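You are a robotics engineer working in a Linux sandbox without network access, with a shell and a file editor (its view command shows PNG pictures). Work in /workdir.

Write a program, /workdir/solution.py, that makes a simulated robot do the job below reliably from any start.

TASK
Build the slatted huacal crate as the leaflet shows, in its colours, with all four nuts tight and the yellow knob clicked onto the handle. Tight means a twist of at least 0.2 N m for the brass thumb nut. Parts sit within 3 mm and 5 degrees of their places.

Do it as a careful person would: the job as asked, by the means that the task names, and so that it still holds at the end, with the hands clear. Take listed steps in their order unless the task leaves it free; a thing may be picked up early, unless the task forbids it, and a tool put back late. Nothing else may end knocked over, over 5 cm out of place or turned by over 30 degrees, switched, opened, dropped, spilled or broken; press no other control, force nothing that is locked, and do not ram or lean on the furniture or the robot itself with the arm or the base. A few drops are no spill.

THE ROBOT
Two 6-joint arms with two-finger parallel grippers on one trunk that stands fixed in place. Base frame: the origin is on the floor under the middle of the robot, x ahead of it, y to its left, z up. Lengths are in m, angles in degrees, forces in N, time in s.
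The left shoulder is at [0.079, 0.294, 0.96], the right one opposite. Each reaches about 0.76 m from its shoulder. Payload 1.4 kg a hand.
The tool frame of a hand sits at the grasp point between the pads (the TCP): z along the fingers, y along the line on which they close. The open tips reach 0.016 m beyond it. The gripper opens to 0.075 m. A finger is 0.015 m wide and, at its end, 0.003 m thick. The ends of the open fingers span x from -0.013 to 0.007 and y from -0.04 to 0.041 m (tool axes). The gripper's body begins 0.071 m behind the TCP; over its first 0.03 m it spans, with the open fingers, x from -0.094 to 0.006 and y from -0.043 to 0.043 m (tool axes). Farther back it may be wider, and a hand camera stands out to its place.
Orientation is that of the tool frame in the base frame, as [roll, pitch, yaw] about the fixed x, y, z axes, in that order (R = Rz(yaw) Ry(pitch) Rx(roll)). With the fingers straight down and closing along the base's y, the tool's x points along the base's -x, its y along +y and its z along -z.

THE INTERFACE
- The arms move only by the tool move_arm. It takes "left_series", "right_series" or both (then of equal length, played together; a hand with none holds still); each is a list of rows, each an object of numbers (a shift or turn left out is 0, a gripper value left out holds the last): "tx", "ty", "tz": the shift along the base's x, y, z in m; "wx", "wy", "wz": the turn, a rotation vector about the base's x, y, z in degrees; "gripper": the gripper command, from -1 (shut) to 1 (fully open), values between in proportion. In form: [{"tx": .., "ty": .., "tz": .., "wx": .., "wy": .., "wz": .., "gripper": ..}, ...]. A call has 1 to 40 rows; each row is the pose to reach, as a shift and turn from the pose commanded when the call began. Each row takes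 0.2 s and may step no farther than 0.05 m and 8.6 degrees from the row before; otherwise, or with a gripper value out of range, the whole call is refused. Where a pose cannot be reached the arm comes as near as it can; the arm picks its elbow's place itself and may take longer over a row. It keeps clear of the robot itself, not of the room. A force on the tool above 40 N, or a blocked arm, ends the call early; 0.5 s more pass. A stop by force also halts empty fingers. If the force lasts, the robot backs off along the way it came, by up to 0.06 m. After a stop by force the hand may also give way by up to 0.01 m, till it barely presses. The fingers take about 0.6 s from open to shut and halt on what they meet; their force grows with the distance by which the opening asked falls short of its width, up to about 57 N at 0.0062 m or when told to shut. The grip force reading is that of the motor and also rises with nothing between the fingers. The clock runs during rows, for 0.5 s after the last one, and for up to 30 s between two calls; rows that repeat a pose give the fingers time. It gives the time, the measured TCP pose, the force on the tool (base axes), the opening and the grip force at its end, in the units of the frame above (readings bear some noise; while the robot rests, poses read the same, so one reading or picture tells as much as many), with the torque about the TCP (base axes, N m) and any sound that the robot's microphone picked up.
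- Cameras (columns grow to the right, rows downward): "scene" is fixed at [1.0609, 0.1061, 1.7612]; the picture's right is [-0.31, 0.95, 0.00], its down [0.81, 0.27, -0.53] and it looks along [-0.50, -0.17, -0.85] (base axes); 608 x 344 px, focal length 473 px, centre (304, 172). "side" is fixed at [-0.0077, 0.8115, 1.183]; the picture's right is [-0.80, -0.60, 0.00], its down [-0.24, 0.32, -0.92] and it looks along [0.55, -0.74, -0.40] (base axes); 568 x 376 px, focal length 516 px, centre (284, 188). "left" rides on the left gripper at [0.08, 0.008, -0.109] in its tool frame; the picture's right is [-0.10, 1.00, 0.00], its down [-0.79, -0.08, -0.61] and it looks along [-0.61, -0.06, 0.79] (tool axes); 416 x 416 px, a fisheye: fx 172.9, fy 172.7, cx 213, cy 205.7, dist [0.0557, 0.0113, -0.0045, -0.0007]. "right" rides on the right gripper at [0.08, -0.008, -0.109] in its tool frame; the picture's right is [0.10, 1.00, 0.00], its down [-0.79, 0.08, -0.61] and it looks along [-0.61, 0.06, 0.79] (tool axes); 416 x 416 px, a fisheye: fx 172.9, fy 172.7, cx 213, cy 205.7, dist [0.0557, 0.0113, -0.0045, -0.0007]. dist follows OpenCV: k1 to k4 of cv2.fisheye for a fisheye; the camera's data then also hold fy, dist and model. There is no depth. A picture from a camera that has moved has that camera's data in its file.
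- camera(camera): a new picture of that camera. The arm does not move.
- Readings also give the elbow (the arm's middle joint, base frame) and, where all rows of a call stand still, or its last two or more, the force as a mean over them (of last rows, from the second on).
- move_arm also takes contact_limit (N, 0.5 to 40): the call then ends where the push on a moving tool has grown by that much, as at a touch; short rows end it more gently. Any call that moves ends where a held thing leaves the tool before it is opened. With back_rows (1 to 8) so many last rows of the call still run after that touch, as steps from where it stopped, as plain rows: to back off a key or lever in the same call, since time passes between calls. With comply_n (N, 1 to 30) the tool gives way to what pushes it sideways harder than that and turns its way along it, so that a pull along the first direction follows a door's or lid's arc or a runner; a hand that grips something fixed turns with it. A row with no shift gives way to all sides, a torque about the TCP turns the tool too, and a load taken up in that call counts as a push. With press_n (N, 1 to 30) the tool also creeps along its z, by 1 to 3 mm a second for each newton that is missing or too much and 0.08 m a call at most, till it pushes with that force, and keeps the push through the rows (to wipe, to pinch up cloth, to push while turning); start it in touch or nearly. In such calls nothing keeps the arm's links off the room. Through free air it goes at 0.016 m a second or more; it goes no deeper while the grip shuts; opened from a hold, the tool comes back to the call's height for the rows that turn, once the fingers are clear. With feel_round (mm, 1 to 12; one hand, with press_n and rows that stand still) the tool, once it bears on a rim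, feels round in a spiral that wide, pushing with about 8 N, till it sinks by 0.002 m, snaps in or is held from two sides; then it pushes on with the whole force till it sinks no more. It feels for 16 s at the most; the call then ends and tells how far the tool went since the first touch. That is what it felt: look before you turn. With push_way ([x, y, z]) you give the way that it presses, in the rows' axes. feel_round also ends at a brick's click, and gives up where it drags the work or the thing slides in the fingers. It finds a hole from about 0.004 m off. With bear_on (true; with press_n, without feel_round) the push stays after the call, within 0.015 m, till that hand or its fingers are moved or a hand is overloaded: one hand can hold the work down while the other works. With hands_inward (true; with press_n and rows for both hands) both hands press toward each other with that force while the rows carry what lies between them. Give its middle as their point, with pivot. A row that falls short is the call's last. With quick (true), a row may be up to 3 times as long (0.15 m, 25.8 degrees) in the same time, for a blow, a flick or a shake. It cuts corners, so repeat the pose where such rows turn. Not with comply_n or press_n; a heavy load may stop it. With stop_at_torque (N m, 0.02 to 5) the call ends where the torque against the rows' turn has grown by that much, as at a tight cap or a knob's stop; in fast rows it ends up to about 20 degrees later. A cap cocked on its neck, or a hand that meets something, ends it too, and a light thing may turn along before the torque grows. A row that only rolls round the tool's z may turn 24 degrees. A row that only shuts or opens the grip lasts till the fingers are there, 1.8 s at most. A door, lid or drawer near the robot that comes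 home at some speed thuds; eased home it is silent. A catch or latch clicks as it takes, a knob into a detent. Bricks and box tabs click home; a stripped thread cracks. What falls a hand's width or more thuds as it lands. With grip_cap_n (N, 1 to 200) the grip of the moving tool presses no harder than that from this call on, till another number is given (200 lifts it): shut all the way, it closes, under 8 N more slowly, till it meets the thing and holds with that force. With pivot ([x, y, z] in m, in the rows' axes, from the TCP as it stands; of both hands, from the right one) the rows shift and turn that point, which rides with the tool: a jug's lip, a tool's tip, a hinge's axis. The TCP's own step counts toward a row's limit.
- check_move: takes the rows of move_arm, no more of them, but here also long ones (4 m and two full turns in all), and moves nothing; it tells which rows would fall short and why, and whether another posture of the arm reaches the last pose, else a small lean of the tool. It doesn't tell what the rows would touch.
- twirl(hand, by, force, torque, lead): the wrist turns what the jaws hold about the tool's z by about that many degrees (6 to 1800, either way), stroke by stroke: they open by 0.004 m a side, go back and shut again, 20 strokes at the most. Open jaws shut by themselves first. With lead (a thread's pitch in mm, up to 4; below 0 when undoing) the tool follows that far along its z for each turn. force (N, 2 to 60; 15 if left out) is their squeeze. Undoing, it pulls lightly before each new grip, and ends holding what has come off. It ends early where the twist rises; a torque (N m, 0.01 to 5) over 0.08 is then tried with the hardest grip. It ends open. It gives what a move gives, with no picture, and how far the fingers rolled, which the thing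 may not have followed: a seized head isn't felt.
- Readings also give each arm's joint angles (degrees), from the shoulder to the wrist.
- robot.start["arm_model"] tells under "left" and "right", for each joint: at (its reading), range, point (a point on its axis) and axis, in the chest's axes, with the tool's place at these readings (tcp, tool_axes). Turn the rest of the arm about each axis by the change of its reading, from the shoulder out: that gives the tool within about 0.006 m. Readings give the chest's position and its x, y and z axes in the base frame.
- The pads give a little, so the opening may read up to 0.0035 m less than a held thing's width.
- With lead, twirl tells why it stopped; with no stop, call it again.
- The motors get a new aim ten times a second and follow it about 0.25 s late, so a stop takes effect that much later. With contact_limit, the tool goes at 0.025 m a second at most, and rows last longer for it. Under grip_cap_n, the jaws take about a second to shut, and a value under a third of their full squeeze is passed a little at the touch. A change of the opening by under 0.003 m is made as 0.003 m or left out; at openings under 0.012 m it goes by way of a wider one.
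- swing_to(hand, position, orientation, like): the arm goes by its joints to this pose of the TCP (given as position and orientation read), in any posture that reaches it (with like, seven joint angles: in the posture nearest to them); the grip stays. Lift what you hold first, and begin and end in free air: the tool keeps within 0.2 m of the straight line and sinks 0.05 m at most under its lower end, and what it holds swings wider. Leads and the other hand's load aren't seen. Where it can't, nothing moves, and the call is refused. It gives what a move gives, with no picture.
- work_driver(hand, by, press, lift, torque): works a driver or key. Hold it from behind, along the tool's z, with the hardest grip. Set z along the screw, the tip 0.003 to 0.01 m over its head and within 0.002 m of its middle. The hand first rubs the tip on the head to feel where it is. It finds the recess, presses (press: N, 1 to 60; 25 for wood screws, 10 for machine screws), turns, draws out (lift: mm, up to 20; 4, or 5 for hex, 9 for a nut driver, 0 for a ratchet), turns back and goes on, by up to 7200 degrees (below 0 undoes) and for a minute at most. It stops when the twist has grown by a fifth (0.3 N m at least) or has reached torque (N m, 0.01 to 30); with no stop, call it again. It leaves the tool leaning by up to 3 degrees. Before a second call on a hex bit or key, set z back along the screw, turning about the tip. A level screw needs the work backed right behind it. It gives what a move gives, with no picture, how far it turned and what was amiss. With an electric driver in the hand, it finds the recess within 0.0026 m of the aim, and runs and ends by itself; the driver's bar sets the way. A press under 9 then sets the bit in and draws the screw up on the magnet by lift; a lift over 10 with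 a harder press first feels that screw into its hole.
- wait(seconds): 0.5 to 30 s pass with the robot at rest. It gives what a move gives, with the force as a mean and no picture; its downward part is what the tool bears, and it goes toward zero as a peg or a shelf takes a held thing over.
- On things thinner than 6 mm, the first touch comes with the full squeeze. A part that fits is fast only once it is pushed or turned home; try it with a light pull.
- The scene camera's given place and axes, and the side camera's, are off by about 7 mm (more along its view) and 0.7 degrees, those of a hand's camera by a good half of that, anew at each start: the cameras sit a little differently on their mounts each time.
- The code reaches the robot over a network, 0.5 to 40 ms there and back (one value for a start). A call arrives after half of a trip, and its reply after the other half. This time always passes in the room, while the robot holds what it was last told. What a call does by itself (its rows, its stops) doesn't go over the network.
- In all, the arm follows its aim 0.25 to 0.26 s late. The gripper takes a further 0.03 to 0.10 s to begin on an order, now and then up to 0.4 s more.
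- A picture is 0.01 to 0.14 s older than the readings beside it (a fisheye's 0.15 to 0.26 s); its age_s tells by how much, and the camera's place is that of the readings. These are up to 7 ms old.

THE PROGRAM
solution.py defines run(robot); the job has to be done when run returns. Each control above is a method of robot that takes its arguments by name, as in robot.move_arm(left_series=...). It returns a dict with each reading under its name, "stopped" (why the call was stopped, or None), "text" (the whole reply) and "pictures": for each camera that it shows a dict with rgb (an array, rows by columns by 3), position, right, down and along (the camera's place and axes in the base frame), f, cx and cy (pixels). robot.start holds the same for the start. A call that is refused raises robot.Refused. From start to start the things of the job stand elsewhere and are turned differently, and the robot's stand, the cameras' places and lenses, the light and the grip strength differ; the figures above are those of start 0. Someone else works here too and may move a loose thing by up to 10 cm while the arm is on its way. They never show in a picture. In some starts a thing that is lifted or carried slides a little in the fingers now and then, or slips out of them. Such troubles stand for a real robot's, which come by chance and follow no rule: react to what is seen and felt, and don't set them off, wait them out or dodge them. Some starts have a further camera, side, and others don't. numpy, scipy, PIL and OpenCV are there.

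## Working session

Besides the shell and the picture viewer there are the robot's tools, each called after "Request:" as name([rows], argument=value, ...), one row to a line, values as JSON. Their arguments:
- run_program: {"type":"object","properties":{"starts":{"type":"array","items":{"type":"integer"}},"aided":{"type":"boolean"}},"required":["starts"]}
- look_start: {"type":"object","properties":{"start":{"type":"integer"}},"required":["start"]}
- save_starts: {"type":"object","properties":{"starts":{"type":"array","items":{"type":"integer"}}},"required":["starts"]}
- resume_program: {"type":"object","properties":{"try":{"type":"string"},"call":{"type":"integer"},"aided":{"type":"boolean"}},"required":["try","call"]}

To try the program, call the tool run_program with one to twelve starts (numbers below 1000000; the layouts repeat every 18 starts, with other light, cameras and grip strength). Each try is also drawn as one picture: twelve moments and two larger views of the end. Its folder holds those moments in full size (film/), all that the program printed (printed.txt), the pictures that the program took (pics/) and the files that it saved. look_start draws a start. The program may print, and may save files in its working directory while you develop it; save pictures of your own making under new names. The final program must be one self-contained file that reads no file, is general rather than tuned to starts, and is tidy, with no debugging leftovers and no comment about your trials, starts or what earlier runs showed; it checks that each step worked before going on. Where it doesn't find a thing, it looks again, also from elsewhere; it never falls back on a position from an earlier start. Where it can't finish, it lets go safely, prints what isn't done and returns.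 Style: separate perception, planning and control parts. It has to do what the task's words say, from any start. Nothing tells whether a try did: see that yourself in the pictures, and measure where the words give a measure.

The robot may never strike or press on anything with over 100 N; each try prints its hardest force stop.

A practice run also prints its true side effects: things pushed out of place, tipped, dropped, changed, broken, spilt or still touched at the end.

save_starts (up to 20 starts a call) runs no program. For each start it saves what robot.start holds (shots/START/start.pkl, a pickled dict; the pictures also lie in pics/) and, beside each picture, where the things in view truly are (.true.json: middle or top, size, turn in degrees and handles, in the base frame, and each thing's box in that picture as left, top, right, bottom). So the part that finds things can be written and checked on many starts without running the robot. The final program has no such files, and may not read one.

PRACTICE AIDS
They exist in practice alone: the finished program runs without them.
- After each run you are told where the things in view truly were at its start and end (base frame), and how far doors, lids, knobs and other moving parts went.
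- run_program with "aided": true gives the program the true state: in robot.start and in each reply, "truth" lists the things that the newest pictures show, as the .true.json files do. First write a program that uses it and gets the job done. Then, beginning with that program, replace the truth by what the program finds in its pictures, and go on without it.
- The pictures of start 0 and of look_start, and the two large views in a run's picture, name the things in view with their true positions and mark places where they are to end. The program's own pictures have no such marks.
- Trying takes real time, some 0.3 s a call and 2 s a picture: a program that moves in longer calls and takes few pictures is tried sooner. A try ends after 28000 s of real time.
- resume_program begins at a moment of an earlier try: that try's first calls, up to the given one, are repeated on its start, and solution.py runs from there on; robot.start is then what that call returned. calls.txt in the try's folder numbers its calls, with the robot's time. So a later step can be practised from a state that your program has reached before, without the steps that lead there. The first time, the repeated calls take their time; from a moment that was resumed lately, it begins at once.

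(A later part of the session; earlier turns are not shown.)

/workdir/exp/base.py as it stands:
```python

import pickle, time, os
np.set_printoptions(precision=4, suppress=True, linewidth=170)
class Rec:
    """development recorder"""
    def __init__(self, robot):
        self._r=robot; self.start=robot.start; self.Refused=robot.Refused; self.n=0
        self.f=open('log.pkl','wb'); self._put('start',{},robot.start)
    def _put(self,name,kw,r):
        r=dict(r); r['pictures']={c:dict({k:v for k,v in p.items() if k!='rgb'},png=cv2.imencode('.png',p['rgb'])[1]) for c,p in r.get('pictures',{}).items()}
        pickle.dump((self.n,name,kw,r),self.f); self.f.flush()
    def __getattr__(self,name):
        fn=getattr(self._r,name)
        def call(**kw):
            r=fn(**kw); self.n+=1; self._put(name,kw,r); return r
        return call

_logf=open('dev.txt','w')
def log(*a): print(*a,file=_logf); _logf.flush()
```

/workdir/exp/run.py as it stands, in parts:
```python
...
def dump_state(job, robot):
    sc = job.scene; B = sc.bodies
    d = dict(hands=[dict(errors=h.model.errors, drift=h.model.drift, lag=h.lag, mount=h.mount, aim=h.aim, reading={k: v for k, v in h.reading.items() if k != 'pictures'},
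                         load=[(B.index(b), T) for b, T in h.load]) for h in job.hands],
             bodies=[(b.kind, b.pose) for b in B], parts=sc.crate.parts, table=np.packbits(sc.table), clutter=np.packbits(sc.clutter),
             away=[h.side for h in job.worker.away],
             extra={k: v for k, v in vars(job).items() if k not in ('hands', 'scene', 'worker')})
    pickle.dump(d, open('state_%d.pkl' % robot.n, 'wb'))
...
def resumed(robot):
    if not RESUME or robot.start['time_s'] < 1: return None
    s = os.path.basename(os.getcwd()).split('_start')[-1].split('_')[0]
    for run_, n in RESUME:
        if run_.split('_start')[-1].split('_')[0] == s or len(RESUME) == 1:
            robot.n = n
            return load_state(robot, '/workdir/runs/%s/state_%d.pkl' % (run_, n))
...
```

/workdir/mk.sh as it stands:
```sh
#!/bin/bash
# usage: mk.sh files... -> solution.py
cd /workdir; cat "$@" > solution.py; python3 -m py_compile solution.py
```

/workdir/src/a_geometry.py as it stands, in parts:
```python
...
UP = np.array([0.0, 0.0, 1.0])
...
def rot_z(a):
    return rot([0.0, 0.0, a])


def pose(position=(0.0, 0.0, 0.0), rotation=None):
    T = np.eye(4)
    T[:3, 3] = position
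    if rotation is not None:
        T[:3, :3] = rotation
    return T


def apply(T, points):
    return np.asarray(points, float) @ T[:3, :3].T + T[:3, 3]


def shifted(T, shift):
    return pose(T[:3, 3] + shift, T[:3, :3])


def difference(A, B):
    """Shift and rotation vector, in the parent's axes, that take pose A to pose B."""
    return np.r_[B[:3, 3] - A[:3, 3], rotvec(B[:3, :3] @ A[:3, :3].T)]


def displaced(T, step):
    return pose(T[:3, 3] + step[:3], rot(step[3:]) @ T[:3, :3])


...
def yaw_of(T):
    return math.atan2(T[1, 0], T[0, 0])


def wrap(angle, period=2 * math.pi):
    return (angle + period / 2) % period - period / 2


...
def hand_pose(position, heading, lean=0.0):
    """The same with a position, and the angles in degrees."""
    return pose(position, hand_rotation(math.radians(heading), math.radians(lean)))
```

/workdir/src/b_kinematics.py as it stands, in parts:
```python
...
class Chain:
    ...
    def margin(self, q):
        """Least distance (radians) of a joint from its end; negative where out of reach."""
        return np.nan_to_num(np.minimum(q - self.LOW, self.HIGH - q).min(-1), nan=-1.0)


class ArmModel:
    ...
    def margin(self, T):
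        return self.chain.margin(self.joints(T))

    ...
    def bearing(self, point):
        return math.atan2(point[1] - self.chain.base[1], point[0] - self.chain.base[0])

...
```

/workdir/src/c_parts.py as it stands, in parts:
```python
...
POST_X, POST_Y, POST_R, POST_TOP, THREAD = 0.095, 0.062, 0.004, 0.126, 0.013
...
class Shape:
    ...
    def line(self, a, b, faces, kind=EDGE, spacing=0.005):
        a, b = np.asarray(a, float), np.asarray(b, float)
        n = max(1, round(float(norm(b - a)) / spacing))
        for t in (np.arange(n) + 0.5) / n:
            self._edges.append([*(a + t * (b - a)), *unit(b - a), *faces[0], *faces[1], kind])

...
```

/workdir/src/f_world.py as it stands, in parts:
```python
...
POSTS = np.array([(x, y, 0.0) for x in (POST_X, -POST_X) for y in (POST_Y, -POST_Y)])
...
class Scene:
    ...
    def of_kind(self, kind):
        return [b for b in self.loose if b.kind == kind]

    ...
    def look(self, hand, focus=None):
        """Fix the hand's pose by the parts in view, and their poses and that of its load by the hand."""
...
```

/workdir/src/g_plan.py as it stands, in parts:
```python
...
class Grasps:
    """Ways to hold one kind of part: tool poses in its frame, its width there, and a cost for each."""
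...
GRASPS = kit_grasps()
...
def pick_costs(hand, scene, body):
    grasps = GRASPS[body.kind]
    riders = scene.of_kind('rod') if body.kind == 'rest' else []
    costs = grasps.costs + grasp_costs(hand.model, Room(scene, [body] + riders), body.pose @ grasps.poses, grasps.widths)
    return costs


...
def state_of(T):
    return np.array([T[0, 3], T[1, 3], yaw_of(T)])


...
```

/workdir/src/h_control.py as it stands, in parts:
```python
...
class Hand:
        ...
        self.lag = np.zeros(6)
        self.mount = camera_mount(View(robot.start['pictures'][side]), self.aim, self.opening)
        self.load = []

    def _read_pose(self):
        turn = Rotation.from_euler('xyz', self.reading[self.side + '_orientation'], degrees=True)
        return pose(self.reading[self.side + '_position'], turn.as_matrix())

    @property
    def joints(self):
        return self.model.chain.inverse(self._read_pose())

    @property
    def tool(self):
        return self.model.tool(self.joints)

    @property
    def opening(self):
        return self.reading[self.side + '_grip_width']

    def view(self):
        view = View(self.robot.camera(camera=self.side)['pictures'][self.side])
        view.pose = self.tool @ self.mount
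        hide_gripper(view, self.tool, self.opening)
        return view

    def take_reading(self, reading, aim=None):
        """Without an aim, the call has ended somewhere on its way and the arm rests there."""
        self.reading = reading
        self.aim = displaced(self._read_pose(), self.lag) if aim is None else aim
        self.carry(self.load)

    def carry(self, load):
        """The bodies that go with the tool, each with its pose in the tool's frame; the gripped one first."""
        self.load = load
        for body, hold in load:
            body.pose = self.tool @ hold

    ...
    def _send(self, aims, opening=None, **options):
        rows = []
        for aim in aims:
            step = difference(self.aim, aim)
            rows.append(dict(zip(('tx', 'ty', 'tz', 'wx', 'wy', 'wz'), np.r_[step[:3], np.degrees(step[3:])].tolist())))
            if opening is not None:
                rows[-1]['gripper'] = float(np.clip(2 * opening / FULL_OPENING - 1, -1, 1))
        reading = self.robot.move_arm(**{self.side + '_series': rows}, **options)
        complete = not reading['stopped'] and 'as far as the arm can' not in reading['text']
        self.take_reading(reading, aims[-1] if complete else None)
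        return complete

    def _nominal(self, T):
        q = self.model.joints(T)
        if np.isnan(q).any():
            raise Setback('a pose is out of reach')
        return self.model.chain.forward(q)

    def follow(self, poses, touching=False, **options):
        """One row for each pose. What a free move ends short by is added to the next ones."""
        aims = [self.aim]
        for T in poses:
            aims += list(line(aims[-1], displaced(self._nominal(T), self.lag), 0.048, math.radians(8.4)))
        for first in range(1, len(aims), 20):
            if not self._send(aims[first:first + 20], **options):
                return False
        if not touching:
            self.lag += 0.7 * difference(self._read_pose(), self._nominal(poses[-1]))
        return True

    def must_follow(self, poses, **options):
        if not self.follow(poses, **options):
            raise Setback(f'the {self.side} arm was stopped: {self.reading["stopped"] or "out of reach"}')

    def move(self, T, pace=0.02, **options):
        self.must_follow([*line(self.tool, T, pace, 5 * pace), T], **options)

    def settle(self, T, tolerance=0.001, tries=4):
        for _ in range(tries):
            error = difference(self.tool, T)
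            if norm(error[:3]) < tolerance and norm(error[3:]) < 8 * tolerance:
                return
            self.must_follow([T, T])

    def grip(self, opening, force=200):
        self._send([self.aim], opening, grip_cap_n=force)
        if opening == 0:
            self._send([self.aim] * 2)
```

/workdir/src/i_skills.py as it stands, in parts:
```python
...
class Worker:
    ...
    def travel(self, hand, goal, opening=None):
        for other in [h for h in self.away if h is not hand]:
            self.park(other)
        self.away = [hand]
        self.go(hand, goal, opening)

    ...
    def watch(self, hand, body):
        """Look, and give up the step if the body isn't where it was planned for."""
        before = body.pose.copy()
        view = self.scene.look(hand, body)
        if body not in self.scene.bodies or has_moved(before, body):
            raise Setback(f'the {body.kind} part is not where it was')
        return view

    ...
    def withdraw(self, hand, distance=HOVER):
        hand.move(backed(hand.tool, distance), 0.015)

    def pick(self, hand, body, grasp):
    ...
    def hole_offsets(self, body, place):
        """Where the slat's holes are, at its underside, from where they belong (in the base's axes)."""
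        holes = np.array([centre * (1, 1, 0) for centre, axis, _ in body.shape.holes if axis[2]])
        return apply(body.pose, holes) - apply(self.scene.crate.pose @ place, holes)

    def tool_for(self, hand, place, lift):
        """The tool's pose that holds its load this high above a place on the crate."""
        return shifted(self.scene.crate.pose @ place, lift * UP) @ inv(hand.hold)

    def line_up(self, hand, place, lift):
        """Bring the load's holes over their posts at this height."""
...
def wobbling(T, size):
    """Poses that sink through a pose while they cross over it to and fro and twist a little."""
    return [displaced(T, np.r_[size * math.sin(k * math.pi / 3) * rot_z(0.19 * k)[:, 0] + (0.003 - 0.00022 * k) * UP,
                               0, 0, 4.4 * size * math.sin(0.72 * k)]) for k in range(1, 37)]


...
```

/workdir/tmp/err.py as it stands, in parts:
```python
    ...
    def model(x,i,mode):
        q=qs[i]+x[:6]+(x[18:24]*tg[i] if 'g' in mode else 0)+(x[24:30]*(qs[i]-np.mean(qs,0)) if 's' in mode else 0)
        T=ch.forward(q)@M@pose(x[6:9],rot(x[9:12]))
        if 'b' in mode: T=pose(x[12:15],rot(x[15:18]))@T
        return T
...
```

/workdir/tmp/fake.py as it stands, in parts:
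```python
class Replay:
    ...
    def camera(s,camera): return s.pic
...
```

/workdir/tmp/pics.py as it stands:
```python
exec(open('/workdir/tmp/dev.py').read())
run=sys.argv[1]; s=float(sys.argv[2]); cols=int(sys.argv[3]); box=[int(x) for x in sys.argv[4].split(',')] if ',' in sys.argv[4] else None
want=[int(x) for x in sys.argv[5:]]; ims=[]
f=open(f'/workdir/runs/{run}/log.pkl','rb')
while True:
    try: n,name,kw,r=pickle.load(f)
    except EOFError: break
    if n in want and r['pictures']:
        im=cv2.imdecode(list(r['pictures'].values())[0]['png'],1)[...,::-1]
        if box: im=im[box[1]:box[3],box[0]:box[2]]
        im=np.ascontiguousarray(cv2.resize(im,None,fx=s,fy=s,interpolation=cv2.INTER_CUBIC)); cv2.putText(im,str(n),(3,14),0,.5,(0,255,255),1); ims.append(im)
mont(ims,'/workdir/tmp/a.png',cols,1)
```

View /workdir/tmp/a.png

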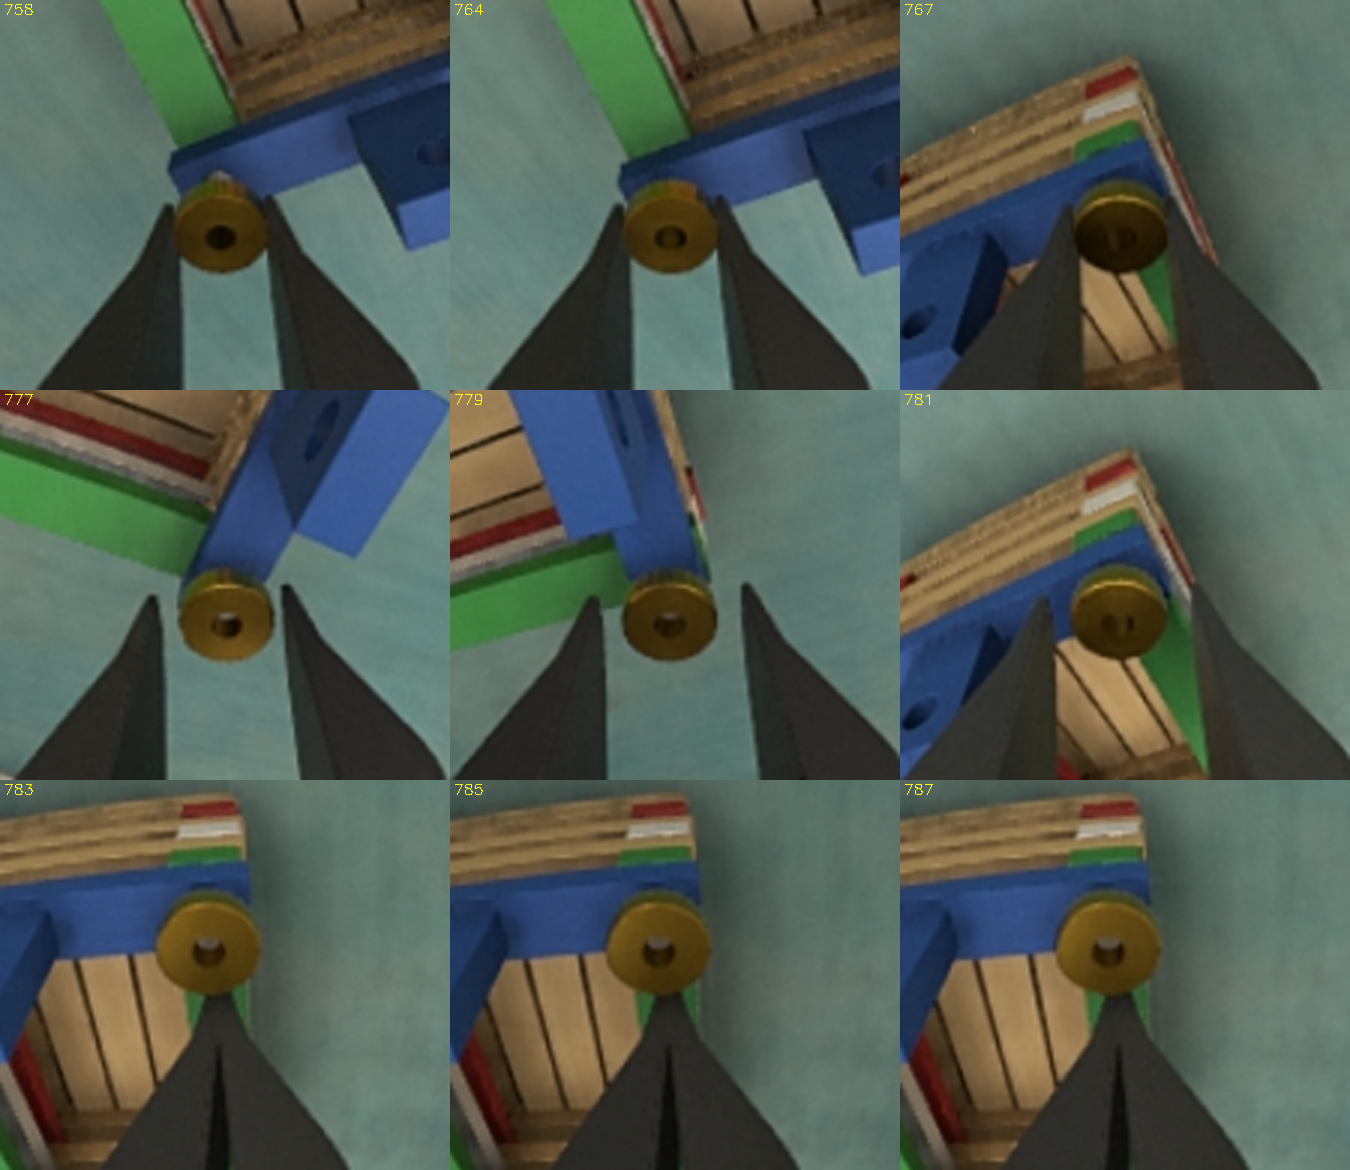

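View /workdir/start0/pics/000_scene.png

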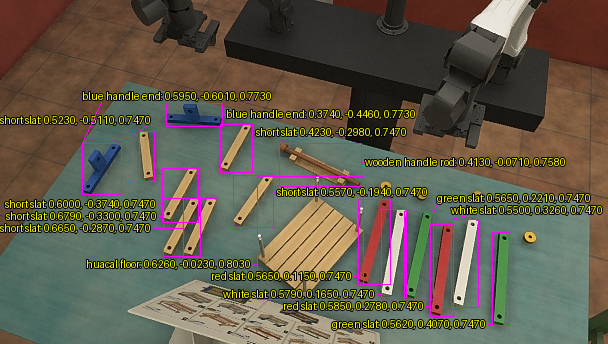

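```bash
cd /workdir; python3 - <<'E'
import re
p='src/h_control.py'; s=open(p).read()
s=s.replace("""        complete = not reading['stopped'] and 'as far as the arm can' not in reading['text']
        self.take_reading(reading, aims[-1] if complete else None)
        return complete
""","""        complete = not reading['stopped'] and 'as far as the arm can' not in reading['text']
        self.take_reading(reading, aims[-1] if complete else None)
        return not reading['stopped'] and norm(difference(self.aim, aims[-1]) * np.repeat([1, 0.1], 3)) < 0.01
""")
s=s.replace("""        aims = [self.aim]
        for T in poses:
            aims += list(line(aims[-1], displaced(self._nominal(T), self.lag), 0.048, math.radians(8.4)))
""","""        aims = [self.aim]
        for T in poses:
            aims += list(line(aims[-1], displaced(self._nominal(T), self.lag), 0.048, math.radians(25 if 'quick' in options else 8.4)))
""")
s=s.replace("""    def view(self):""","""    @property
    def force(self):
        return np.array(self.reading[self.side + '_force'])

    @property
    def torque(self):
        return np.array(self.reading[self.side + '_torque'])

    def view(self):""")
open(p,'w').write(s)
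E
cat > exp/e9.py <<'E'
def run(robot):
    global RESUME
    RESUME=[('011_start9',729),('011_start0',728)]
    robot=Rec(robot); job=resumed(robot); sc=job.scene; W=job.worker; left,right=job.hands; crate=sc.crate
    h=left
    g=GRASPS['nut']; mine=np.flatnonzero(g.costs==.18)
    c,body,k=min(((pick_costs(h,sc,b)[k],b,k) for b in sc.of_kind('nut') for k in mine),key=lambda o:o[0])
    log('nut cost',c); W.pick(h,body,k); log(h.hold)
    P=apply(crate.pose,POSTS); post=max(range(4),key=lambda i:(1 if robot.n>0 and 'start9' in os.getcwd() else -1)*P[i,0]+P[i,1])
    b0=math.degrees(h.model.bearing(P[post]))
    G=Grasps.at(0,.004,0,18)
    at=lambda a,z: pose(apply(crate.pose,POSTS[post]+z*UP),rot_z(math.radians(a)))@G
    A=[a for a in b0+np.arange(140,-140,-2) if h.model.margin(at(a,.121))>math.radians(4)]
    log('range',A[0]-b0,A[-1]-b0,len(A))
    def place_for(heading):
        R=(hand_pose((0,0,0),heading,18)@h.hold)[:3,:3]
        return pose(POSTS[post]+UP*(POST_TOP-THREAD),rot_z(yaw_of(R)-yaw_of(crate.pose)))
    place=place_for(A[10])
    W.travel(h,W.tool_for(h,place,THREAD+.022)); W.watch(h,crate); W.line_up(h,place,THREAD+.004)
    def st(tag):
        r=h.reading; N=h.tool@inv(G)
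        log(tag,robot.n,'nut',((apply(inv(crate.pose),N[:3,3])-POSTS[post])*1e3).round(1),'head %.0f'%math.degrees(wrap(yaw_of(N)-math.radians(b0))),'F',r['left_force'],'T',r['left_torque'],'w %.1f'%(h.opening*1e3),r['stopped'],r['time_s'])
    h.move(W.tool_for(h,place,THREAD-.003),.002,touching=True); st('d')
    h.must_follow(wobbling(W.tool_for(h,place,THREAD-.002),.003),touching=True); st('wob')
    sc.look(h,crate)
    h.must_follow([W.tool_for(h,place_for(a),THREAD-.009) for a in A[10::4]],touching=True); st('turn')
    h.carry([]); sc.loose.remove(body); z=.1205; total=0; stops=0
    for n in range(16):
        h.grip(.035)
        h.must_follow([at(a,z) for a in A[::-10]+[A[0]]*2],quick=True); st('back')
        sc.look(h,crate); log('   ',state_of(crate.pose)*(1e3,1e3,57.3))
        h.settle(at(A[0],z),.0012,2); 
        h.grip(0,20); st('grip')
        h.follow([at(a,z-.002) for a in A[::4]],touching=True,stop_at_torque=.15); st('turn')
        turned=A[0]-b0-math.degrees(wrap(yaw_of(h.tool@inv(G))-math.radians(b0))); total+=turned; z=max(.113,z-.00125*turned/360); log('   total',total,z)
        if h.reading['stopped']:
            stops+=1
            if stops>1: break
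    r=robot.wait(seconds=1); h.take_reading(r,h.aim); st('wait')
    sc.look(h,crate); log('   ',state_of(crate.pose)*(1e3,1e3,57.3))
    dump_state(job,robot); log('state',robot.n)
    a=b0+math.degrees(wrap(yaw_of(h.tool@inv(G))-math.radians(b0)))
    for k in range(1,13):
        h.follow([at(a-3*k,z)]*3,touching=True); st('more')
        if k%3==0: sc.look(h,crate); log('   ',state_of(crate.pose)*(1e3,1e3,57.3))
    h.grip(.035); W.withdraw(h,.03); robot.camera(camera='left'); robot.camera(camera='scene')
E
./mk.sh src/[a-j]_*.py exp/base.py exp/run.py exp/e9.py
```

```text
(no output)
```

Request:
resume_program(try="011_start9", call=729, aided=true)

```text
start 9: the program ran to its end; ended at 1262 s after 177 calls; force stops 0; side effects: none; picture: runs/015_start9/film.png
truly, at the start (base frame, m): huacal floor middle [0.537, -0.002, 0.803], turned 43.0 degrees; short slat middle [0.549, -0.172, 0.747], turned -2.0 degrees; short slat middle [0.554, -0.23, 0.747], turned -2.0 degrees; red slat middle [0.584, 0.317, 0.747], turned 4.0 degrees; red slat middle [0.529, 0.166, 0.747], turned -3.0 degrees; short slat middle [0.557, -0.28, 0.747], turned -3.0 degrees; short slat middle [0.537, -0.329, 0.747], turned 5.0 degrees; white slat middle [0.515, 0.218, 0.747], turned 0.0 degrees; white slat middle [0.545, 0.419, 0.747], turned 5.0 degrees; short slat middle [0.659, -0.413, 0.747], turned -176.0 degrees; short slat middle [0.478, -0.403, 0.747], turned -15.0 degrees; green slat middle [0.572, 0.52, 0.747], turned 162.0 degrees; green slat middle [0.537, 0.265, 0.747], turned 2.0 degrees; blue handle end middle [0.413, -0.257, 0.773], turned -105.0 degrees; blue handle end middle [0.346, -0.216, 0.773], turned 98.0 degrees; wooden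 handle rod middle [0.356, 0.092, 0.758], turned -172.0 degrees
truly, at the end (base frame, m): huacal floor middle [0.366, -0.014, 0.803], turned 87.0 degrees; short slat middle [0.361, -0.109, 0.791], turned -3.0 degrees; short slat middle [0.372, 0.08, 0.791], turned -3.0 degrees; red slat middle [0.429, -0.017, 0.777], turned -93.0 degrees; red slat middle [0.305, -0.011, 0.777], turned -93.0 degrees; short slat middle [0.36, -0.109, 0.763], turned -3.0 degrees; short slat middle [0.361, -0.11, 0.819], turned -3.0 degrees; white slat middle [0.304, -0.01, 0.805], turned -93.0 degrees; white slat middle [0.429, -0.018, 0.805], turned -93.0 degrees; short slat middle [0.371, 0.081, 0.819], turned 177.0 degrees; short slat middle [0.372, 0.081, 0.763], turned -3.0 degrees; green slat middle [0.428, -0.019, 0.833], turned 87.0 degrees; green slat middle [0.305, -0.011, 0.833], turned -93.0 degrees; blue handle end middle [0.362, -0.108, 0.873], turned -3.0 degrees; blue handle end middle [0.372, 0.08, 0.873], turned 177.0 degrees; wooden handle rod middle [0.297, -0.312, 0.758], turned 0.0 degrees
```

```bash
cd /workdir; grep -v "look\|load" runs/015_start9/dev.txt | cut -c1-200 | sed -n '12,200p' | awk 'NR<22 || NR>48' 
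```

```text
    over [-0.5 -0.5 -1.6]
d 751 nut [ -0.6  -0.1 125.4] head 88 F [0.7, 1.0, 2.8] T [0.03, 0.01, 0.02] w 25.7 None 950.2
wob 753 nut [ -0.8  -1.5 124.9] head 89 F [-1.5, 0.8, 2.4] T [-0.02, -0.02, 0.0] w 25.7 None 958.4
turn 756 nut [  1.5   5.7 125.6] head -109 F [-3.5, 2.7, 2.4] T [-0.02, -0.01, 0.05] w 25.7 None 964.9
back 758 nut [ -0.7  -1.2 121.2] head 110 F [-1.3, 1.2, -0.3] T [-0.01, 0.01, 0.0] w 34.7 None 969.2
    [370.2616  -9.1467  85.4309]
grip 762 nut [ -0.5   0.2 120.3] head 110 F [-0.6, -0.1, 0.1] T [-0.03, -0.02, -0.02] w 6.6 None 973.7
turn 764 nut [ -1.5  -0.2 120.2] head -105 F [2.3, -0.2, 1.6] T [-0.04, -0.06, 0.02] w 6.6 None 984.8
   total 215.2736134427147 0.11975252217554612
back 766 nut [  0.3  -0.6 120.3] head 110 F [-3.6, 2.1, -0.4] T [0.01, 0.0, -0.03] w 34.7 None 989.0
    [369.7096  -9.2129  85.4107]
grip 771 nut [ -0.1   0.4 119.2] head 110 F [0.6, 0.4, -0.4] T [-0.04, -0.03, -0.04] w 6.6 None 994.5
turn 773 nut [ -1.9   1.9 118.4] head -105 F [-4.6, 2.0, 0.2] T [-0.03, -0.02, 0.07] w 6.6 None 1002.5
   total 430.617929419216 0.11900479885618327
back 775 nut [ -0.3   1.  119. ] head 110 F [-1.0, 0.3, -0.9] T [-0.02, -0.03, 0.01] w 34.7 None 1006.8
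    [369.5464  -9.2054  85.6486]
grip 778 nut [ -0.8   1.9 115.5] head 110 F [0.4, 0.3, 0.4] T [-0.04, -0.08, -0.02] w 6.6 None 1010.6
turn 780 nut [ -0.5   2.4 115. ] head -106 F [0.1, -0.2, -0.5] T [-0.06, -0.01, 0.02] w 6.6 None 1018.9
   total 646.3420602694455 0.11825575673517554
back 782 nut [  1.3  -0.4 118.5] head 110 F [-3.0, 1.3, -0.8] T [-0.05, -0.04, 0.03] w 34.7 None 1023.1
    [369.7967  -8.5403  86.1358]
   total 1940.172956190582 0.11376328834656046
back 832 nut [ -0.5  -1.4 117.8] head 110 F [-1.5, 0.3, -0.3] T [-0.01, 0.0, -0.02] w 34.7 None 1128.7
    [367.7224  -8.8304  86.7334]
grip 837 nut [  0.4   0.7 112.8] head 110 F [-0.7, 0.3, -0.1] T [-0.05, -0.05, -0.03] w 6.6 None 1134.2
turn 839 nut [ -1.8   1.  112.7] head -105 F [1.2, 1.1, 1.1] T [-0.15, -0.08, 0.02] w 6.6 None 1143.5
   total 2155.479956549889 0.11301569459531287
back 841 nut [ -0.4   0.2 113.3] head 110 F [-0.4, 0.0, -0.1] T [-0.03, 0.03, 0.0] w 34.7 None 1147.8
    [367.713   -8.1509  86.9862]
grip 845 nut [ -0.7  -0.  111.8] head 110 F [0.2, 0.0, -0.1] T [-0.05, -0.05, -0.01] w 7.0 None 1152.5
turn 847 nut [ -0.5   0.7 111. ] head -105 F [-3.4, 2.0, -0.8] T [-0.06, -0.04, 0.07] w 7.0 None 1160.3
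   total 2370.790232082026 0.113
back 849 nut [  2.1  -0.3 113.5] head 110 F [-1.2, 1.0, 1.2] T [0.02, -0.01, -0.01] w 35.1 None 1164.6
    [367.3275  -8.1309  86.9203]
grip 853 nut [  1.4   0.  111.6] head 111 F [-0.1, 0.5, 0.2] T [-0.01, -0.1, -0.02] w 6.6 None 1169.1
turn 855 nut [ -2.6   1.7 111.3] head -106 F [1.5, 0.2, -0.5] T [-0.06, 0.03, 0.04] w 7.0 None 1180.6
   total 2586.363551934943 0.113
back 857 nut [ -0.4   0.6 112.8] head 110 F [-2.0, 1.8, 0.3] T [0.02, -0.01, -0.02] w 34.7 None 1184.8
    [366.8887  -8.7034  87.0985]
grip 860 nut [  0.3   0.5 110.5] head 110 F [-1.1, 1.4, 0.2] T [-0.07, -0.15, -0.07] w 6.6 None 1188.4
turn 862 nut [ -1.4   1.3 110.1] head -105 F [-2.2, 2.6, -0.2] T [-0.1, -0.11, 0.04] w 6.6 None 1196.3
   total 2801.6103186669734 0.113
back 864 nut [ -0.8   1.  112.5] head 110 F [-2.3, 1.6, -0.4] T [0.01, -0.02, -0.02] w 34.7 None 1200.6
    [366.9052  -8.8961  87.0596]
grip 867 nut [ -0.2   0.4 112.1] head 110 F [0.0, 0.2, -0.8] T [-0.02, -0.06, -0.03] w 7.0 None 1204.2
turn 869 nut [ -0.6   1.4 111.5] head -105 F [-2.6, 1.1, 0.9] T [-0.07, -0.09, 0.06] w 7.0 None 1211.7
   total 3017.0262233880226 0.113
back 871 nut [ -0.1  -0.4 112.8] head 110 F [-0.1, 1.2, 0.6] T [0.02, 0.01, -0.02] w 35.1 None 1216.0
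    [367.0159  -8.2133  87.2171]
grip 874 nut [ -1.3   0.8 110.8] head 110 F [-0.8, 1.7, 0.1] T [-0.07, -0.12, -0.04] w 7.0 None 1219.8
turn 876 nut [ -0.3   0.9 110.3] head -105 F [-2.0, 1.5, 0.0] T [-0.11, -0.09, 0.03] w 7.0 None 1227.7
   total 3232.342624984017 0.113
back 878 nut [  0.3  -0.8 113.3] head 110 F [-1.5, 0.6, -0.1] T [0.03, -0.01, -0.03] w 34.7 None 1232.0
    [366.9638  -8.1572  87.3342]
grip 882 nut [ -0.5   0.5 112. ] head 110 F [-0.6, 0.7, -0.4] T [-0.04, -0.08, -0.04] w 6.6 None 1236.5
turn 884 nut [ -1.    1.1 111.3] head -105 F [-2.9, 2.2, 0.3] T [-0.1, -0.09, 0.04] w 7.0 None 1246.9
   total 3447.795077013996 0.113
wait 885 nut [ -1.1   0.9 111.6] head -106 F [-1.0, 1.3, -0.2] T [0.01, 0.01, -0.03] w 7.0 None 1248.4
    [366.5234  -9.0941  87.3801]
state 886
more 887 nut [ -0.6   1.9 110. ] head -108 F [-0.7, 1.8, -0.7] T [-0.05, 0.01, 0.04] w 7.0 None 1249.8
more 888 nut [ -0.6   1.6 110.2] head -111 F [0.4, 0.2, -1.7] T [-0.08, -0.05, 0.06] w 7.0 None 1250.9
more 889 nut [ -0.2   1.9 110.4] head -114 F [-0.8, -0.6, -1.3] T [-0.1, -0.03, 0.12] w 6.6 None 1252.0
    [365.8316  -9.412   87.207 ]
more 891 nut [ -0.5   1.6 109.9] head -116 F [-0.8, 0.6, -0.3] T [-0.08, -0.05, 0.08] w 6.6 None 1253.4
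more 892 nut [ -0.5   1.6 109.9] head -116 F [0.1, 0.4, 0.2] T [-0.06, -0.01, 0.04] w 6.6 None 1254.1
more 893 nut [ -0.6   1.9 109.6] head -116 F [-3.4, 3.6, -1.9] T [-0.12, 0.04, 0.03] w 6.6 None 1254.8
    [364.937  -10.3177  87.0977]
more 895 nut [ -0.2   0.5 110.3] head -116 F [2.0, 1.2, 0.3] T [-0.16, -0.07, 0.03] w 6.6 None 1255.8
more 896 nut [  0.4   1.  110.2] head -117 F [0.7, 0.0, 0.0] T [-0.09, -0.08, 0.07] w 6.6 None 1256.5
more 897 nut [  0.2   0.9 110. ] head -117 F [1.4, 0.2, 1.2] T [-0.15, 0.0, 0.07] w 6.6 None 1257.2
    [365.0472 -10.6007  87.0292]
more 899 nut [  0.6   1.3 109.7] head -117 F [0.7, 1.9, -0.3] T [-0.18, 0.01, 0.03] w 6.6 None 1258.2
more 900 nut [  0.5   1.3 109.7] head -117 F [1.8, 2.3, 0.3] T [-0.14, -0.03, 0.06] w 6.6 None 1258.9
more 901 nut [  0.6   1.5 109.5] head -117 F [-0.7, 2.0, 1.1] T [-0.17, -0.15, 0.05] w 6.6 None 1259.7
    [364.8459 -10.7153  87.0186]
```

```bash
cd /workdir; head -24 runs/015_start9/dev.txt | cut -c1-150; grep -n camera runs/015_start9/calls.txt | sed -n '1,400p' | awk -F: '{print $2}' | awk '$1>729 && $1<770 {printf "%s ",$1}'; python3 tmp/pics.py 015_start9 3 3 140,110,290,240 $(seq 738 760)
```

```text
nut cost 0.18
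pick left nut [0.4   0.299 0.74 ] grasp 0.0 18.0 True t 803.2
    look 732 [-2.2 -1.8  2.4] 0.39 flo25/37 *nut38/55
    look 734 [ 0.2 -0.3  0.8] 0.08 flo6/9 *nut34/55
    at [0.9 0.3 0.2]
    width 0.0257 0.026
[[-0.9511  0.     -0.309   0.0031]
 [ 0.      1.      0.      0.    ]
 [ 0.309   0.     -0.9511  0.0182]
 [ 0.      0.      0.      1.    ]]
range 110.0 -112.0 112
    look 742 [ 0.4  2.5 -1.8] 0.32 *flo366/674
      load 14/14 14/14 [0.3 0.  0. ] [ 0.  0. -0.]
    over [-4.   3.2 23.2]
    look 746 [ 0.  -0.2  0.3] 0.13 *flo328/656
      load 11/13 11/13 [0.2 0.1 0. ] [-0.  0.  0.]
    over [-0.1  2.   3. ]
    look 750 [ 0.1 -0.   0. ] 0.07 *flo334/662
      load 11/13 11/13 [0.1 0.  0. ] [ 0. -0. -0.]
    over [-0.5 -0.5 -1.6]
d 751 nut [ -0.6  -0.1 125.4] head 88 F [0.7, 1.0, 2.8] T [0.03, 0.01, 0.02] w 25.7 None 950.2
wob 753 nut [ -0.8  -1.5 124.9] head 89 F [-1.5, 0.8, 2.4] T [-0.02, -0.02, 0.0] w 25.7 None 958.4
    look 754 [ 0.   0.8 -0.6] 0.07 *flo333/657
      load 11/13 11/13 [-0.1  0.   0. ] [-0. -0.  0.]
732 734 742 746 750 754 759 767 
```

View /workdir/tmp/a.png

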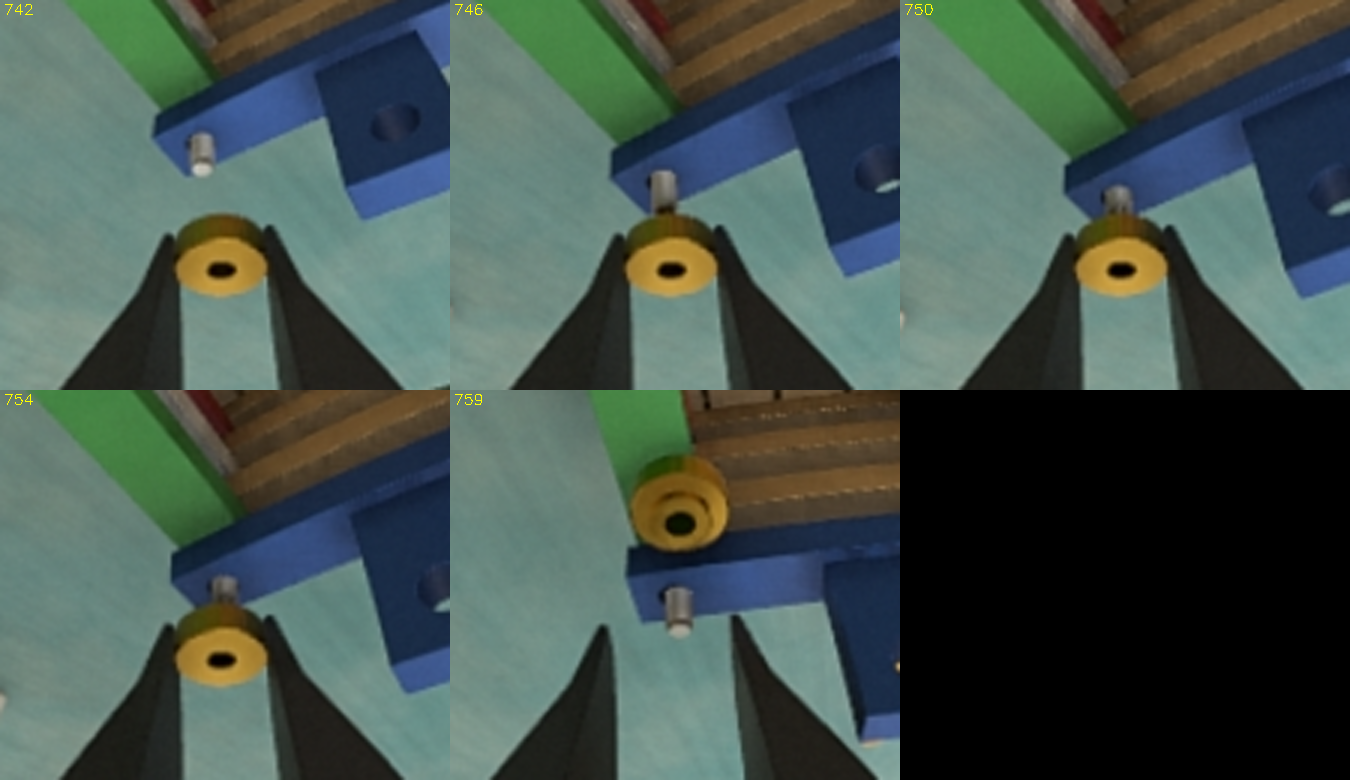

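```bash
cd /workdir; cat > exp/e10.py <<'E'
def run(robot):
    global RESUME
    RESUME=[('011_start9',729),('011_start0',728)]
    robot=Rec(robot); job=resumed(robot); sc=job.scene; W=job.worker; left,right=job.hands; crate=sc.crate
    h=left
    g=GRASPS['nut']; mine=np.flatnonzero(g.costs==.18)
    c,body,k=min(((pick_costs(h,sc,b)[k],b,k) for b in sc.of_kind('nut') for k in mine),key=lambda o:o[0])
    log('nut cost',c); W.pick(h,body,k)
    P=apply(crate.pose,POSTS); post=max(range(4),key=lambda i:P[i,0]+P[i,1])
    b0=math.degrees(h.model.bearing(P[post]))
    def place_for(heading):
        R=(hand_pose((0,0,0),heading,18)@h.hold)[:3,:3]
        return pose(POSTS[post]+UP*(POST_TOP-THREAD),rot_z(yaw_of(R)-yaw_of(crate.pose)))
    place=place_for(b0+88)
    W.travel(h,W.tool_for(h,place,THREAD+.022)); W.watch(h,crate); W.line_up(h,place,THREAD+.004)
    dump_state(job,robot); log('state',robot.n)
    Rh=rot_z(math.radians(b0+88))
    def st(tag):
        r=h.reading; o=W.hole_offsets(body,place)[0]-THREAD*UP
        log(tag,robot.n,'nut',(o@Rh*1e3).round(1),'F',r['left_force'],r['stopped'],r['time_s'],[l for l in r['text'].split('\n') if not l.startswith(('right','chest','left','time'))] if tag[0]=='f' else '')
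    T0=W.tool_for(h,place,THREAD)
    for dx in (-2,-1,0,1,2):
        for dy in (-2,-1,0,1,2):
            T=shifted(T0,Rh@(dx*1e-3,dy*1e-3,0))
            h.must_follow([shifted(h.tool,.006*UP),shifted(T,.005*UP),shifted(T,.004*UP),shifted(T,.004*UP)]); h.settle(shifted(T,.003*UP),.0005,2)
            h.move(shifted(T,-.006*UP),.002,touching=True); st('peck %d %d'%(dx,dy))
    sc.look(h,crate); T0=W.tool_for(h,place,THREAD)
    for dx,dy,fr,pn in ((0,0,4,5),(2,0,4,5),(0,2,4,5),(-2,0,4,5),(0,-2,4,5),(2,2,7,5),(-2,-2,7,5)):
        T=shifted(T0,Rh@(dx*1e-3,dy*1e-3,0))
        h.must_follow([shifted(h.tool,.008*UP),shifted(T,.005*UP),shifted(T,.004*UP),shifted(T,.004*UP)]); h.settle(shifted(T,.002*UP),.0005,2); st('above')
        r=robot.move_arm(left_series=[{}]*3,press_n=pn,feel_round=fr,push_way=[0,0,-1]); h.take_reading(r); st('feel %d %d'%(dx,dy))
        h.take_reading(r); sc.look(h,crate); T0=W.tool_for(h,place,THREAD)
        h.move(shifted(h.tool,.012*UP),.004,touching=True); st('up')
E
./mk.sh src/[a-j]_*.py exp/base.py exp/run.py exp/e10.py
```

```text
(no output)
```

Request:
resume_program(try="011_start9", call=729, aided=true)

```text
start 9: the program ran to its end; ended at 1231 s after 163 calls; force stops 0; side effects: hu end1 is still touched; hu nut1 is still touched; picture: runs/016_start9/film.png
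truly, at the start (base frame, m): huacal floor middle [0.537, -0.002, 0.803], turned 43.0 degrees; short slat middle [0.549, -0.172, 0.747], turned -2.0 degrees; short slat middle [0.554, -0.23, 0.747], turned -2.0 degrees; red slat middle [0.584, 0.317, 0.747], turned 4.0 degrees; red slat middle [0.529, 0.166, 0.747], turned -3.0 degrees; short slat middle [0.557, -0.28, 0.747], turned -3.0 degrees; short slat middle [0.537, -0.329, 0.747], turned 5.0 degrees; white slat middle [0.515, 0.218, 0.747], turned 0.0 degrees; white slat middle [0.545, 0.419, 0.747], turned 5.0 degrees; short slat middle [0.659, -0.413, 0.747], turned -176.0 degrees; short slat middle [0.478, -0.403, 0.747], turned -15.0 degrees; green slat middle [0.572, 0.52, 0.747], turned 162.0 degrees; green slat middle [0.537, 0.265, 0.747], turned 2.0 degrees; blue handle end middle [0.413, -0.257, 0.773], turned -105.0 degrees; blue handle end middle [0.346, -0.216, 0.773], turned 98.0 degrees; wooden handle rod middle [0.356, 0.092, 0.758], turned -172.0 degrees
truly, at the end (base frame, m): huacal floor middle [0.354, -0.034, 0.803], turned 90.0 degrees; short slat middle [0.354, -0.13, 0.791], turned 1.0 degrees; short slat middle [0.353, 0.06, 0.791], turned 1.0 degrees; red slat middle [0.416, -0.033, 0.777], turned -90.0 degrees; red slat middle [0.292, -0.035, 0.777], turned -89.0 degrees; short slat middle [0.354, -0.129, 0.763], turned 1.0 degrees; short slat middle [0.355, -0.13, 0.819], turned 0.0 degrees; white slat middle [0.292, -0.034, 0.805], turned -89.0 degrees; white slat middle [0.416, -0.034, 0.805], turned -90.0 degrees; short slat middle [0.353, 0.06, 0.819], turned -180.0 degrees; short slat middle [0.353, 0.061, 0.763], turned 0.0 degrees; green slat middle [0.415, -0.034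, 0.833], turned 90.0 degrees; green slat middle [0.292, -0.035, 0.833], turned -90.0 degrees; blue handle end middle [0.355, -0.128, 0.873], turned 0.0 degrees; blue handle end middle [0.354, 0.061, 0.873], turned -180.0 degrees; wooden handle rod middle [0.297, -0.312, 0.758], turned 0.0 degrees
```

```bash
cd /workdir; grep -v "look\|load" runs/016_start9/dev.txt | cut -c1-330 | tail -48
```

```text
    over [ 0.7 -0.1 -1.1]
state 751
peck -2 -2 755 nut [-1.9 -2.8  2.1] F [1.9, -1.4, 7.0] None 955.9 
peck -2 -1 759 nut [-2.1 -0.9 -2.8] F [0.5, 0.0, 1.4] None 960.8 
peck -2 0 763 nut [-2.1 -0.2 -2.6] F [0.8, -0.8, 0.9] None 965.7 
peck -2 1 767 nut [-2.2  2.5  2.8] F [0.7, 0.6, 3.3] None 970.9 
peck -2 2 771 nut [-2.1  1.7  2.4] F [0.2, -1.6, 4.8] None 975.8 
peck -1 -2 775 nut [-0.9 -1.6  2.2] F [-1.8, 1.0, 3.0] None 980.7 
peck -1 -1 779 nut [-1.2 -2.2  2.4] F [0.7, -0.7, 5.9] None 985.6 
peck -1 0 781 nut [-1.   0.4 -2.8] F [0.2, 0.5, 2.0] None 988.7 
peck -1 1 785 nut [-1.   0.8 -2.6] F [-0.1, -0.1, 0.3] None 993.8 
peck -1 2 789 nut [-0.8  2.5  0.1] F [-0.7, 0.4, -0.3] None 998.7 
peck 0 -2 793 nut [ 0.5 -1.6  2.5] F [0.6, -1.1, 5.7] None 1003.6 
peck 0 -1 797 nut [ 0.2 -3.1  2.5] F [1.6, -1.1, 5.7] None 1008.6 
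peck 0 0 801 nut [-0.8 -1.7  2.6] F [-0.4, -1.0, 4.9] None 1013.5 
peck 0 1 805 nut [ 0.  -0.   2.2] F [-0.7, 0.2, 3.2] None 1018.4 
peck 0 2 809 nut [-0.6  1.6 -2.8] F [-0.6, 0.1, 2.1] None 1023.3 
peck 1 -2 813 nut [ 0.5 -3.   2.5] F [1.0, -1.2, 2.9] None 1028.6 
peck 1 -1 817 nut [ 0.6 -1.8  1.8] F [-0.5, 0.0, 1.3] None 1033.7 
peck 1 0 821 nut [ 0.8 -0.3 -2.7] F [0.7, -0.8, 3.2] None 1038.7 
peck 1 1 825 nut [ 0.7  1.  -2.4] F [0.4, 0.4, 1.2] None 1043.6 
peck 1 2 829 nut [ 0.9  3.2 -1.4] F [0.1, -0.1, 0.6] None 1048.7 
peck 2 -2 833 nut [ 1.8 -2.6  2.3] F [-0.1, -1.2, 4.5] None 1053.6 
peck 2 -1 837 nut [ 1.2 -1.1  2.1] F [-0.5, -0.4, 4.8] None 1058.5 
peck 2 0 841 nut [ 2.1 -0.6  2.3] F [-0.2, -0.6, 3.5] None 1063.5 
peck 2 1 845 nut [2.  0.3 2.1] F [0.9, -0.5, 4.1] None 1068.6 
peck 2 2 849 nut [1.6 0.7 2. ] F [0.0, -0.4, 5.0] None 1073.5 
above 853 nut [-0.5  0.2  2.8] F [-0.9, 0.0, 0.5] None 1076.9 
feel 0 0 854 nut [-5.3  0.6 -3.9] F [2.8, 3.1, 5.0] None 1094.0 ['the left tool went since the first touch: [-0.0011, -0.0009, -0.0062]']
up 856 nut [-3.9  4.  -3.4] F [2.6, 2.2, -0.2] None 1095.7 
above 859 nut [-5.6  2.4 -2.2] F [1.8, -0.1, 0.5] None 1099.0 
feel 2 0 860 nut [-6.8  2.8 -6.3] F [-1.9, 2.9, 4.7] None 1116.1 ['the left tool went since the first touch: [-0.0003, 0.0, -0.0022]']
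up 862 nut [ 1.   0.8 -4.5] F [-0.7, 3.2, 0.2] None 1118.0 
above 865 nut [-0.3  2.8 -3.8] F [1.1, 2.3, -1.4] None 1121.2 
feel 0 2 866 nut [ 0.   1.6 -7.5] F [-3.1, 3.9, 4.9] None 1138.5 ['the left tool went since the first touch: [-0.0003, -0.0001, -0.0023]']
up 868 nut [ 4.2  2.1 -6.8] F [-1.2, 2.5, -1.7] None 1140.3 
above 871 nut [-3.5  2.9 -5.4] F [0.2, 2.0, -1.8] None 1143.5 
feel -2 0 872 nut [-4.3  1.2 -8.4] F [-2.9, 3.6, 4.7] None 1161.0 ['the left tool went since the first touch: [-0.0003, -0.0001, -0.0009]']
up 874 nut [-5.7  0.3 -2.6] F [-1.5, 2.7, -2.0] None 1163.0 
above 877 nut [-3.1  0.1 -2.4] F [-1.6, 1.7, -0.2] None 1166.2 
feel 0 -2 878 nut [-5.3 -1.2 -5.2] F [1.8, 1.1, 6.0] None 1183.5 ['the left tool went since the first touch: [-0.0002, 0.0, -0.0022]']
up 880 nut [-1.6 -1.7 -5.1] F [-1.8, 3.6, -0.6] None 1185.5 
above 883 nut [-0.6 -0.5 -4.1] F [3.0, -1.5, -0.3] None 1188.7 
feel 2 2 884 nut [ 1.5  0.  -6.6] F [-0.8, 1.3, 3.1] None 1205.8 ['the left tool went since the first touch: [-0.0013, 0.0001, -0.002]']
up 886 nut [ 11.    1.3 -10.7] F [-1.8, 0.9, -1.4] None 1207.7 
above 889 nut [-0.7  1.6 -8.5] F [1.3, 0.0, -3.8] None 1210.9 
feel -2 -2 890 nut [  1.5   1.4 -13.4] F [-2.1, 1.1, 4.2] None 1228.8 ['the left tool went since the first touch: [-0.0017, 0.0004, -0.0012]']
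up 892 nut [ 3.5 -2.1 -7.6] F [-1.4, 1.0, -1.7] None 1230.8 
```

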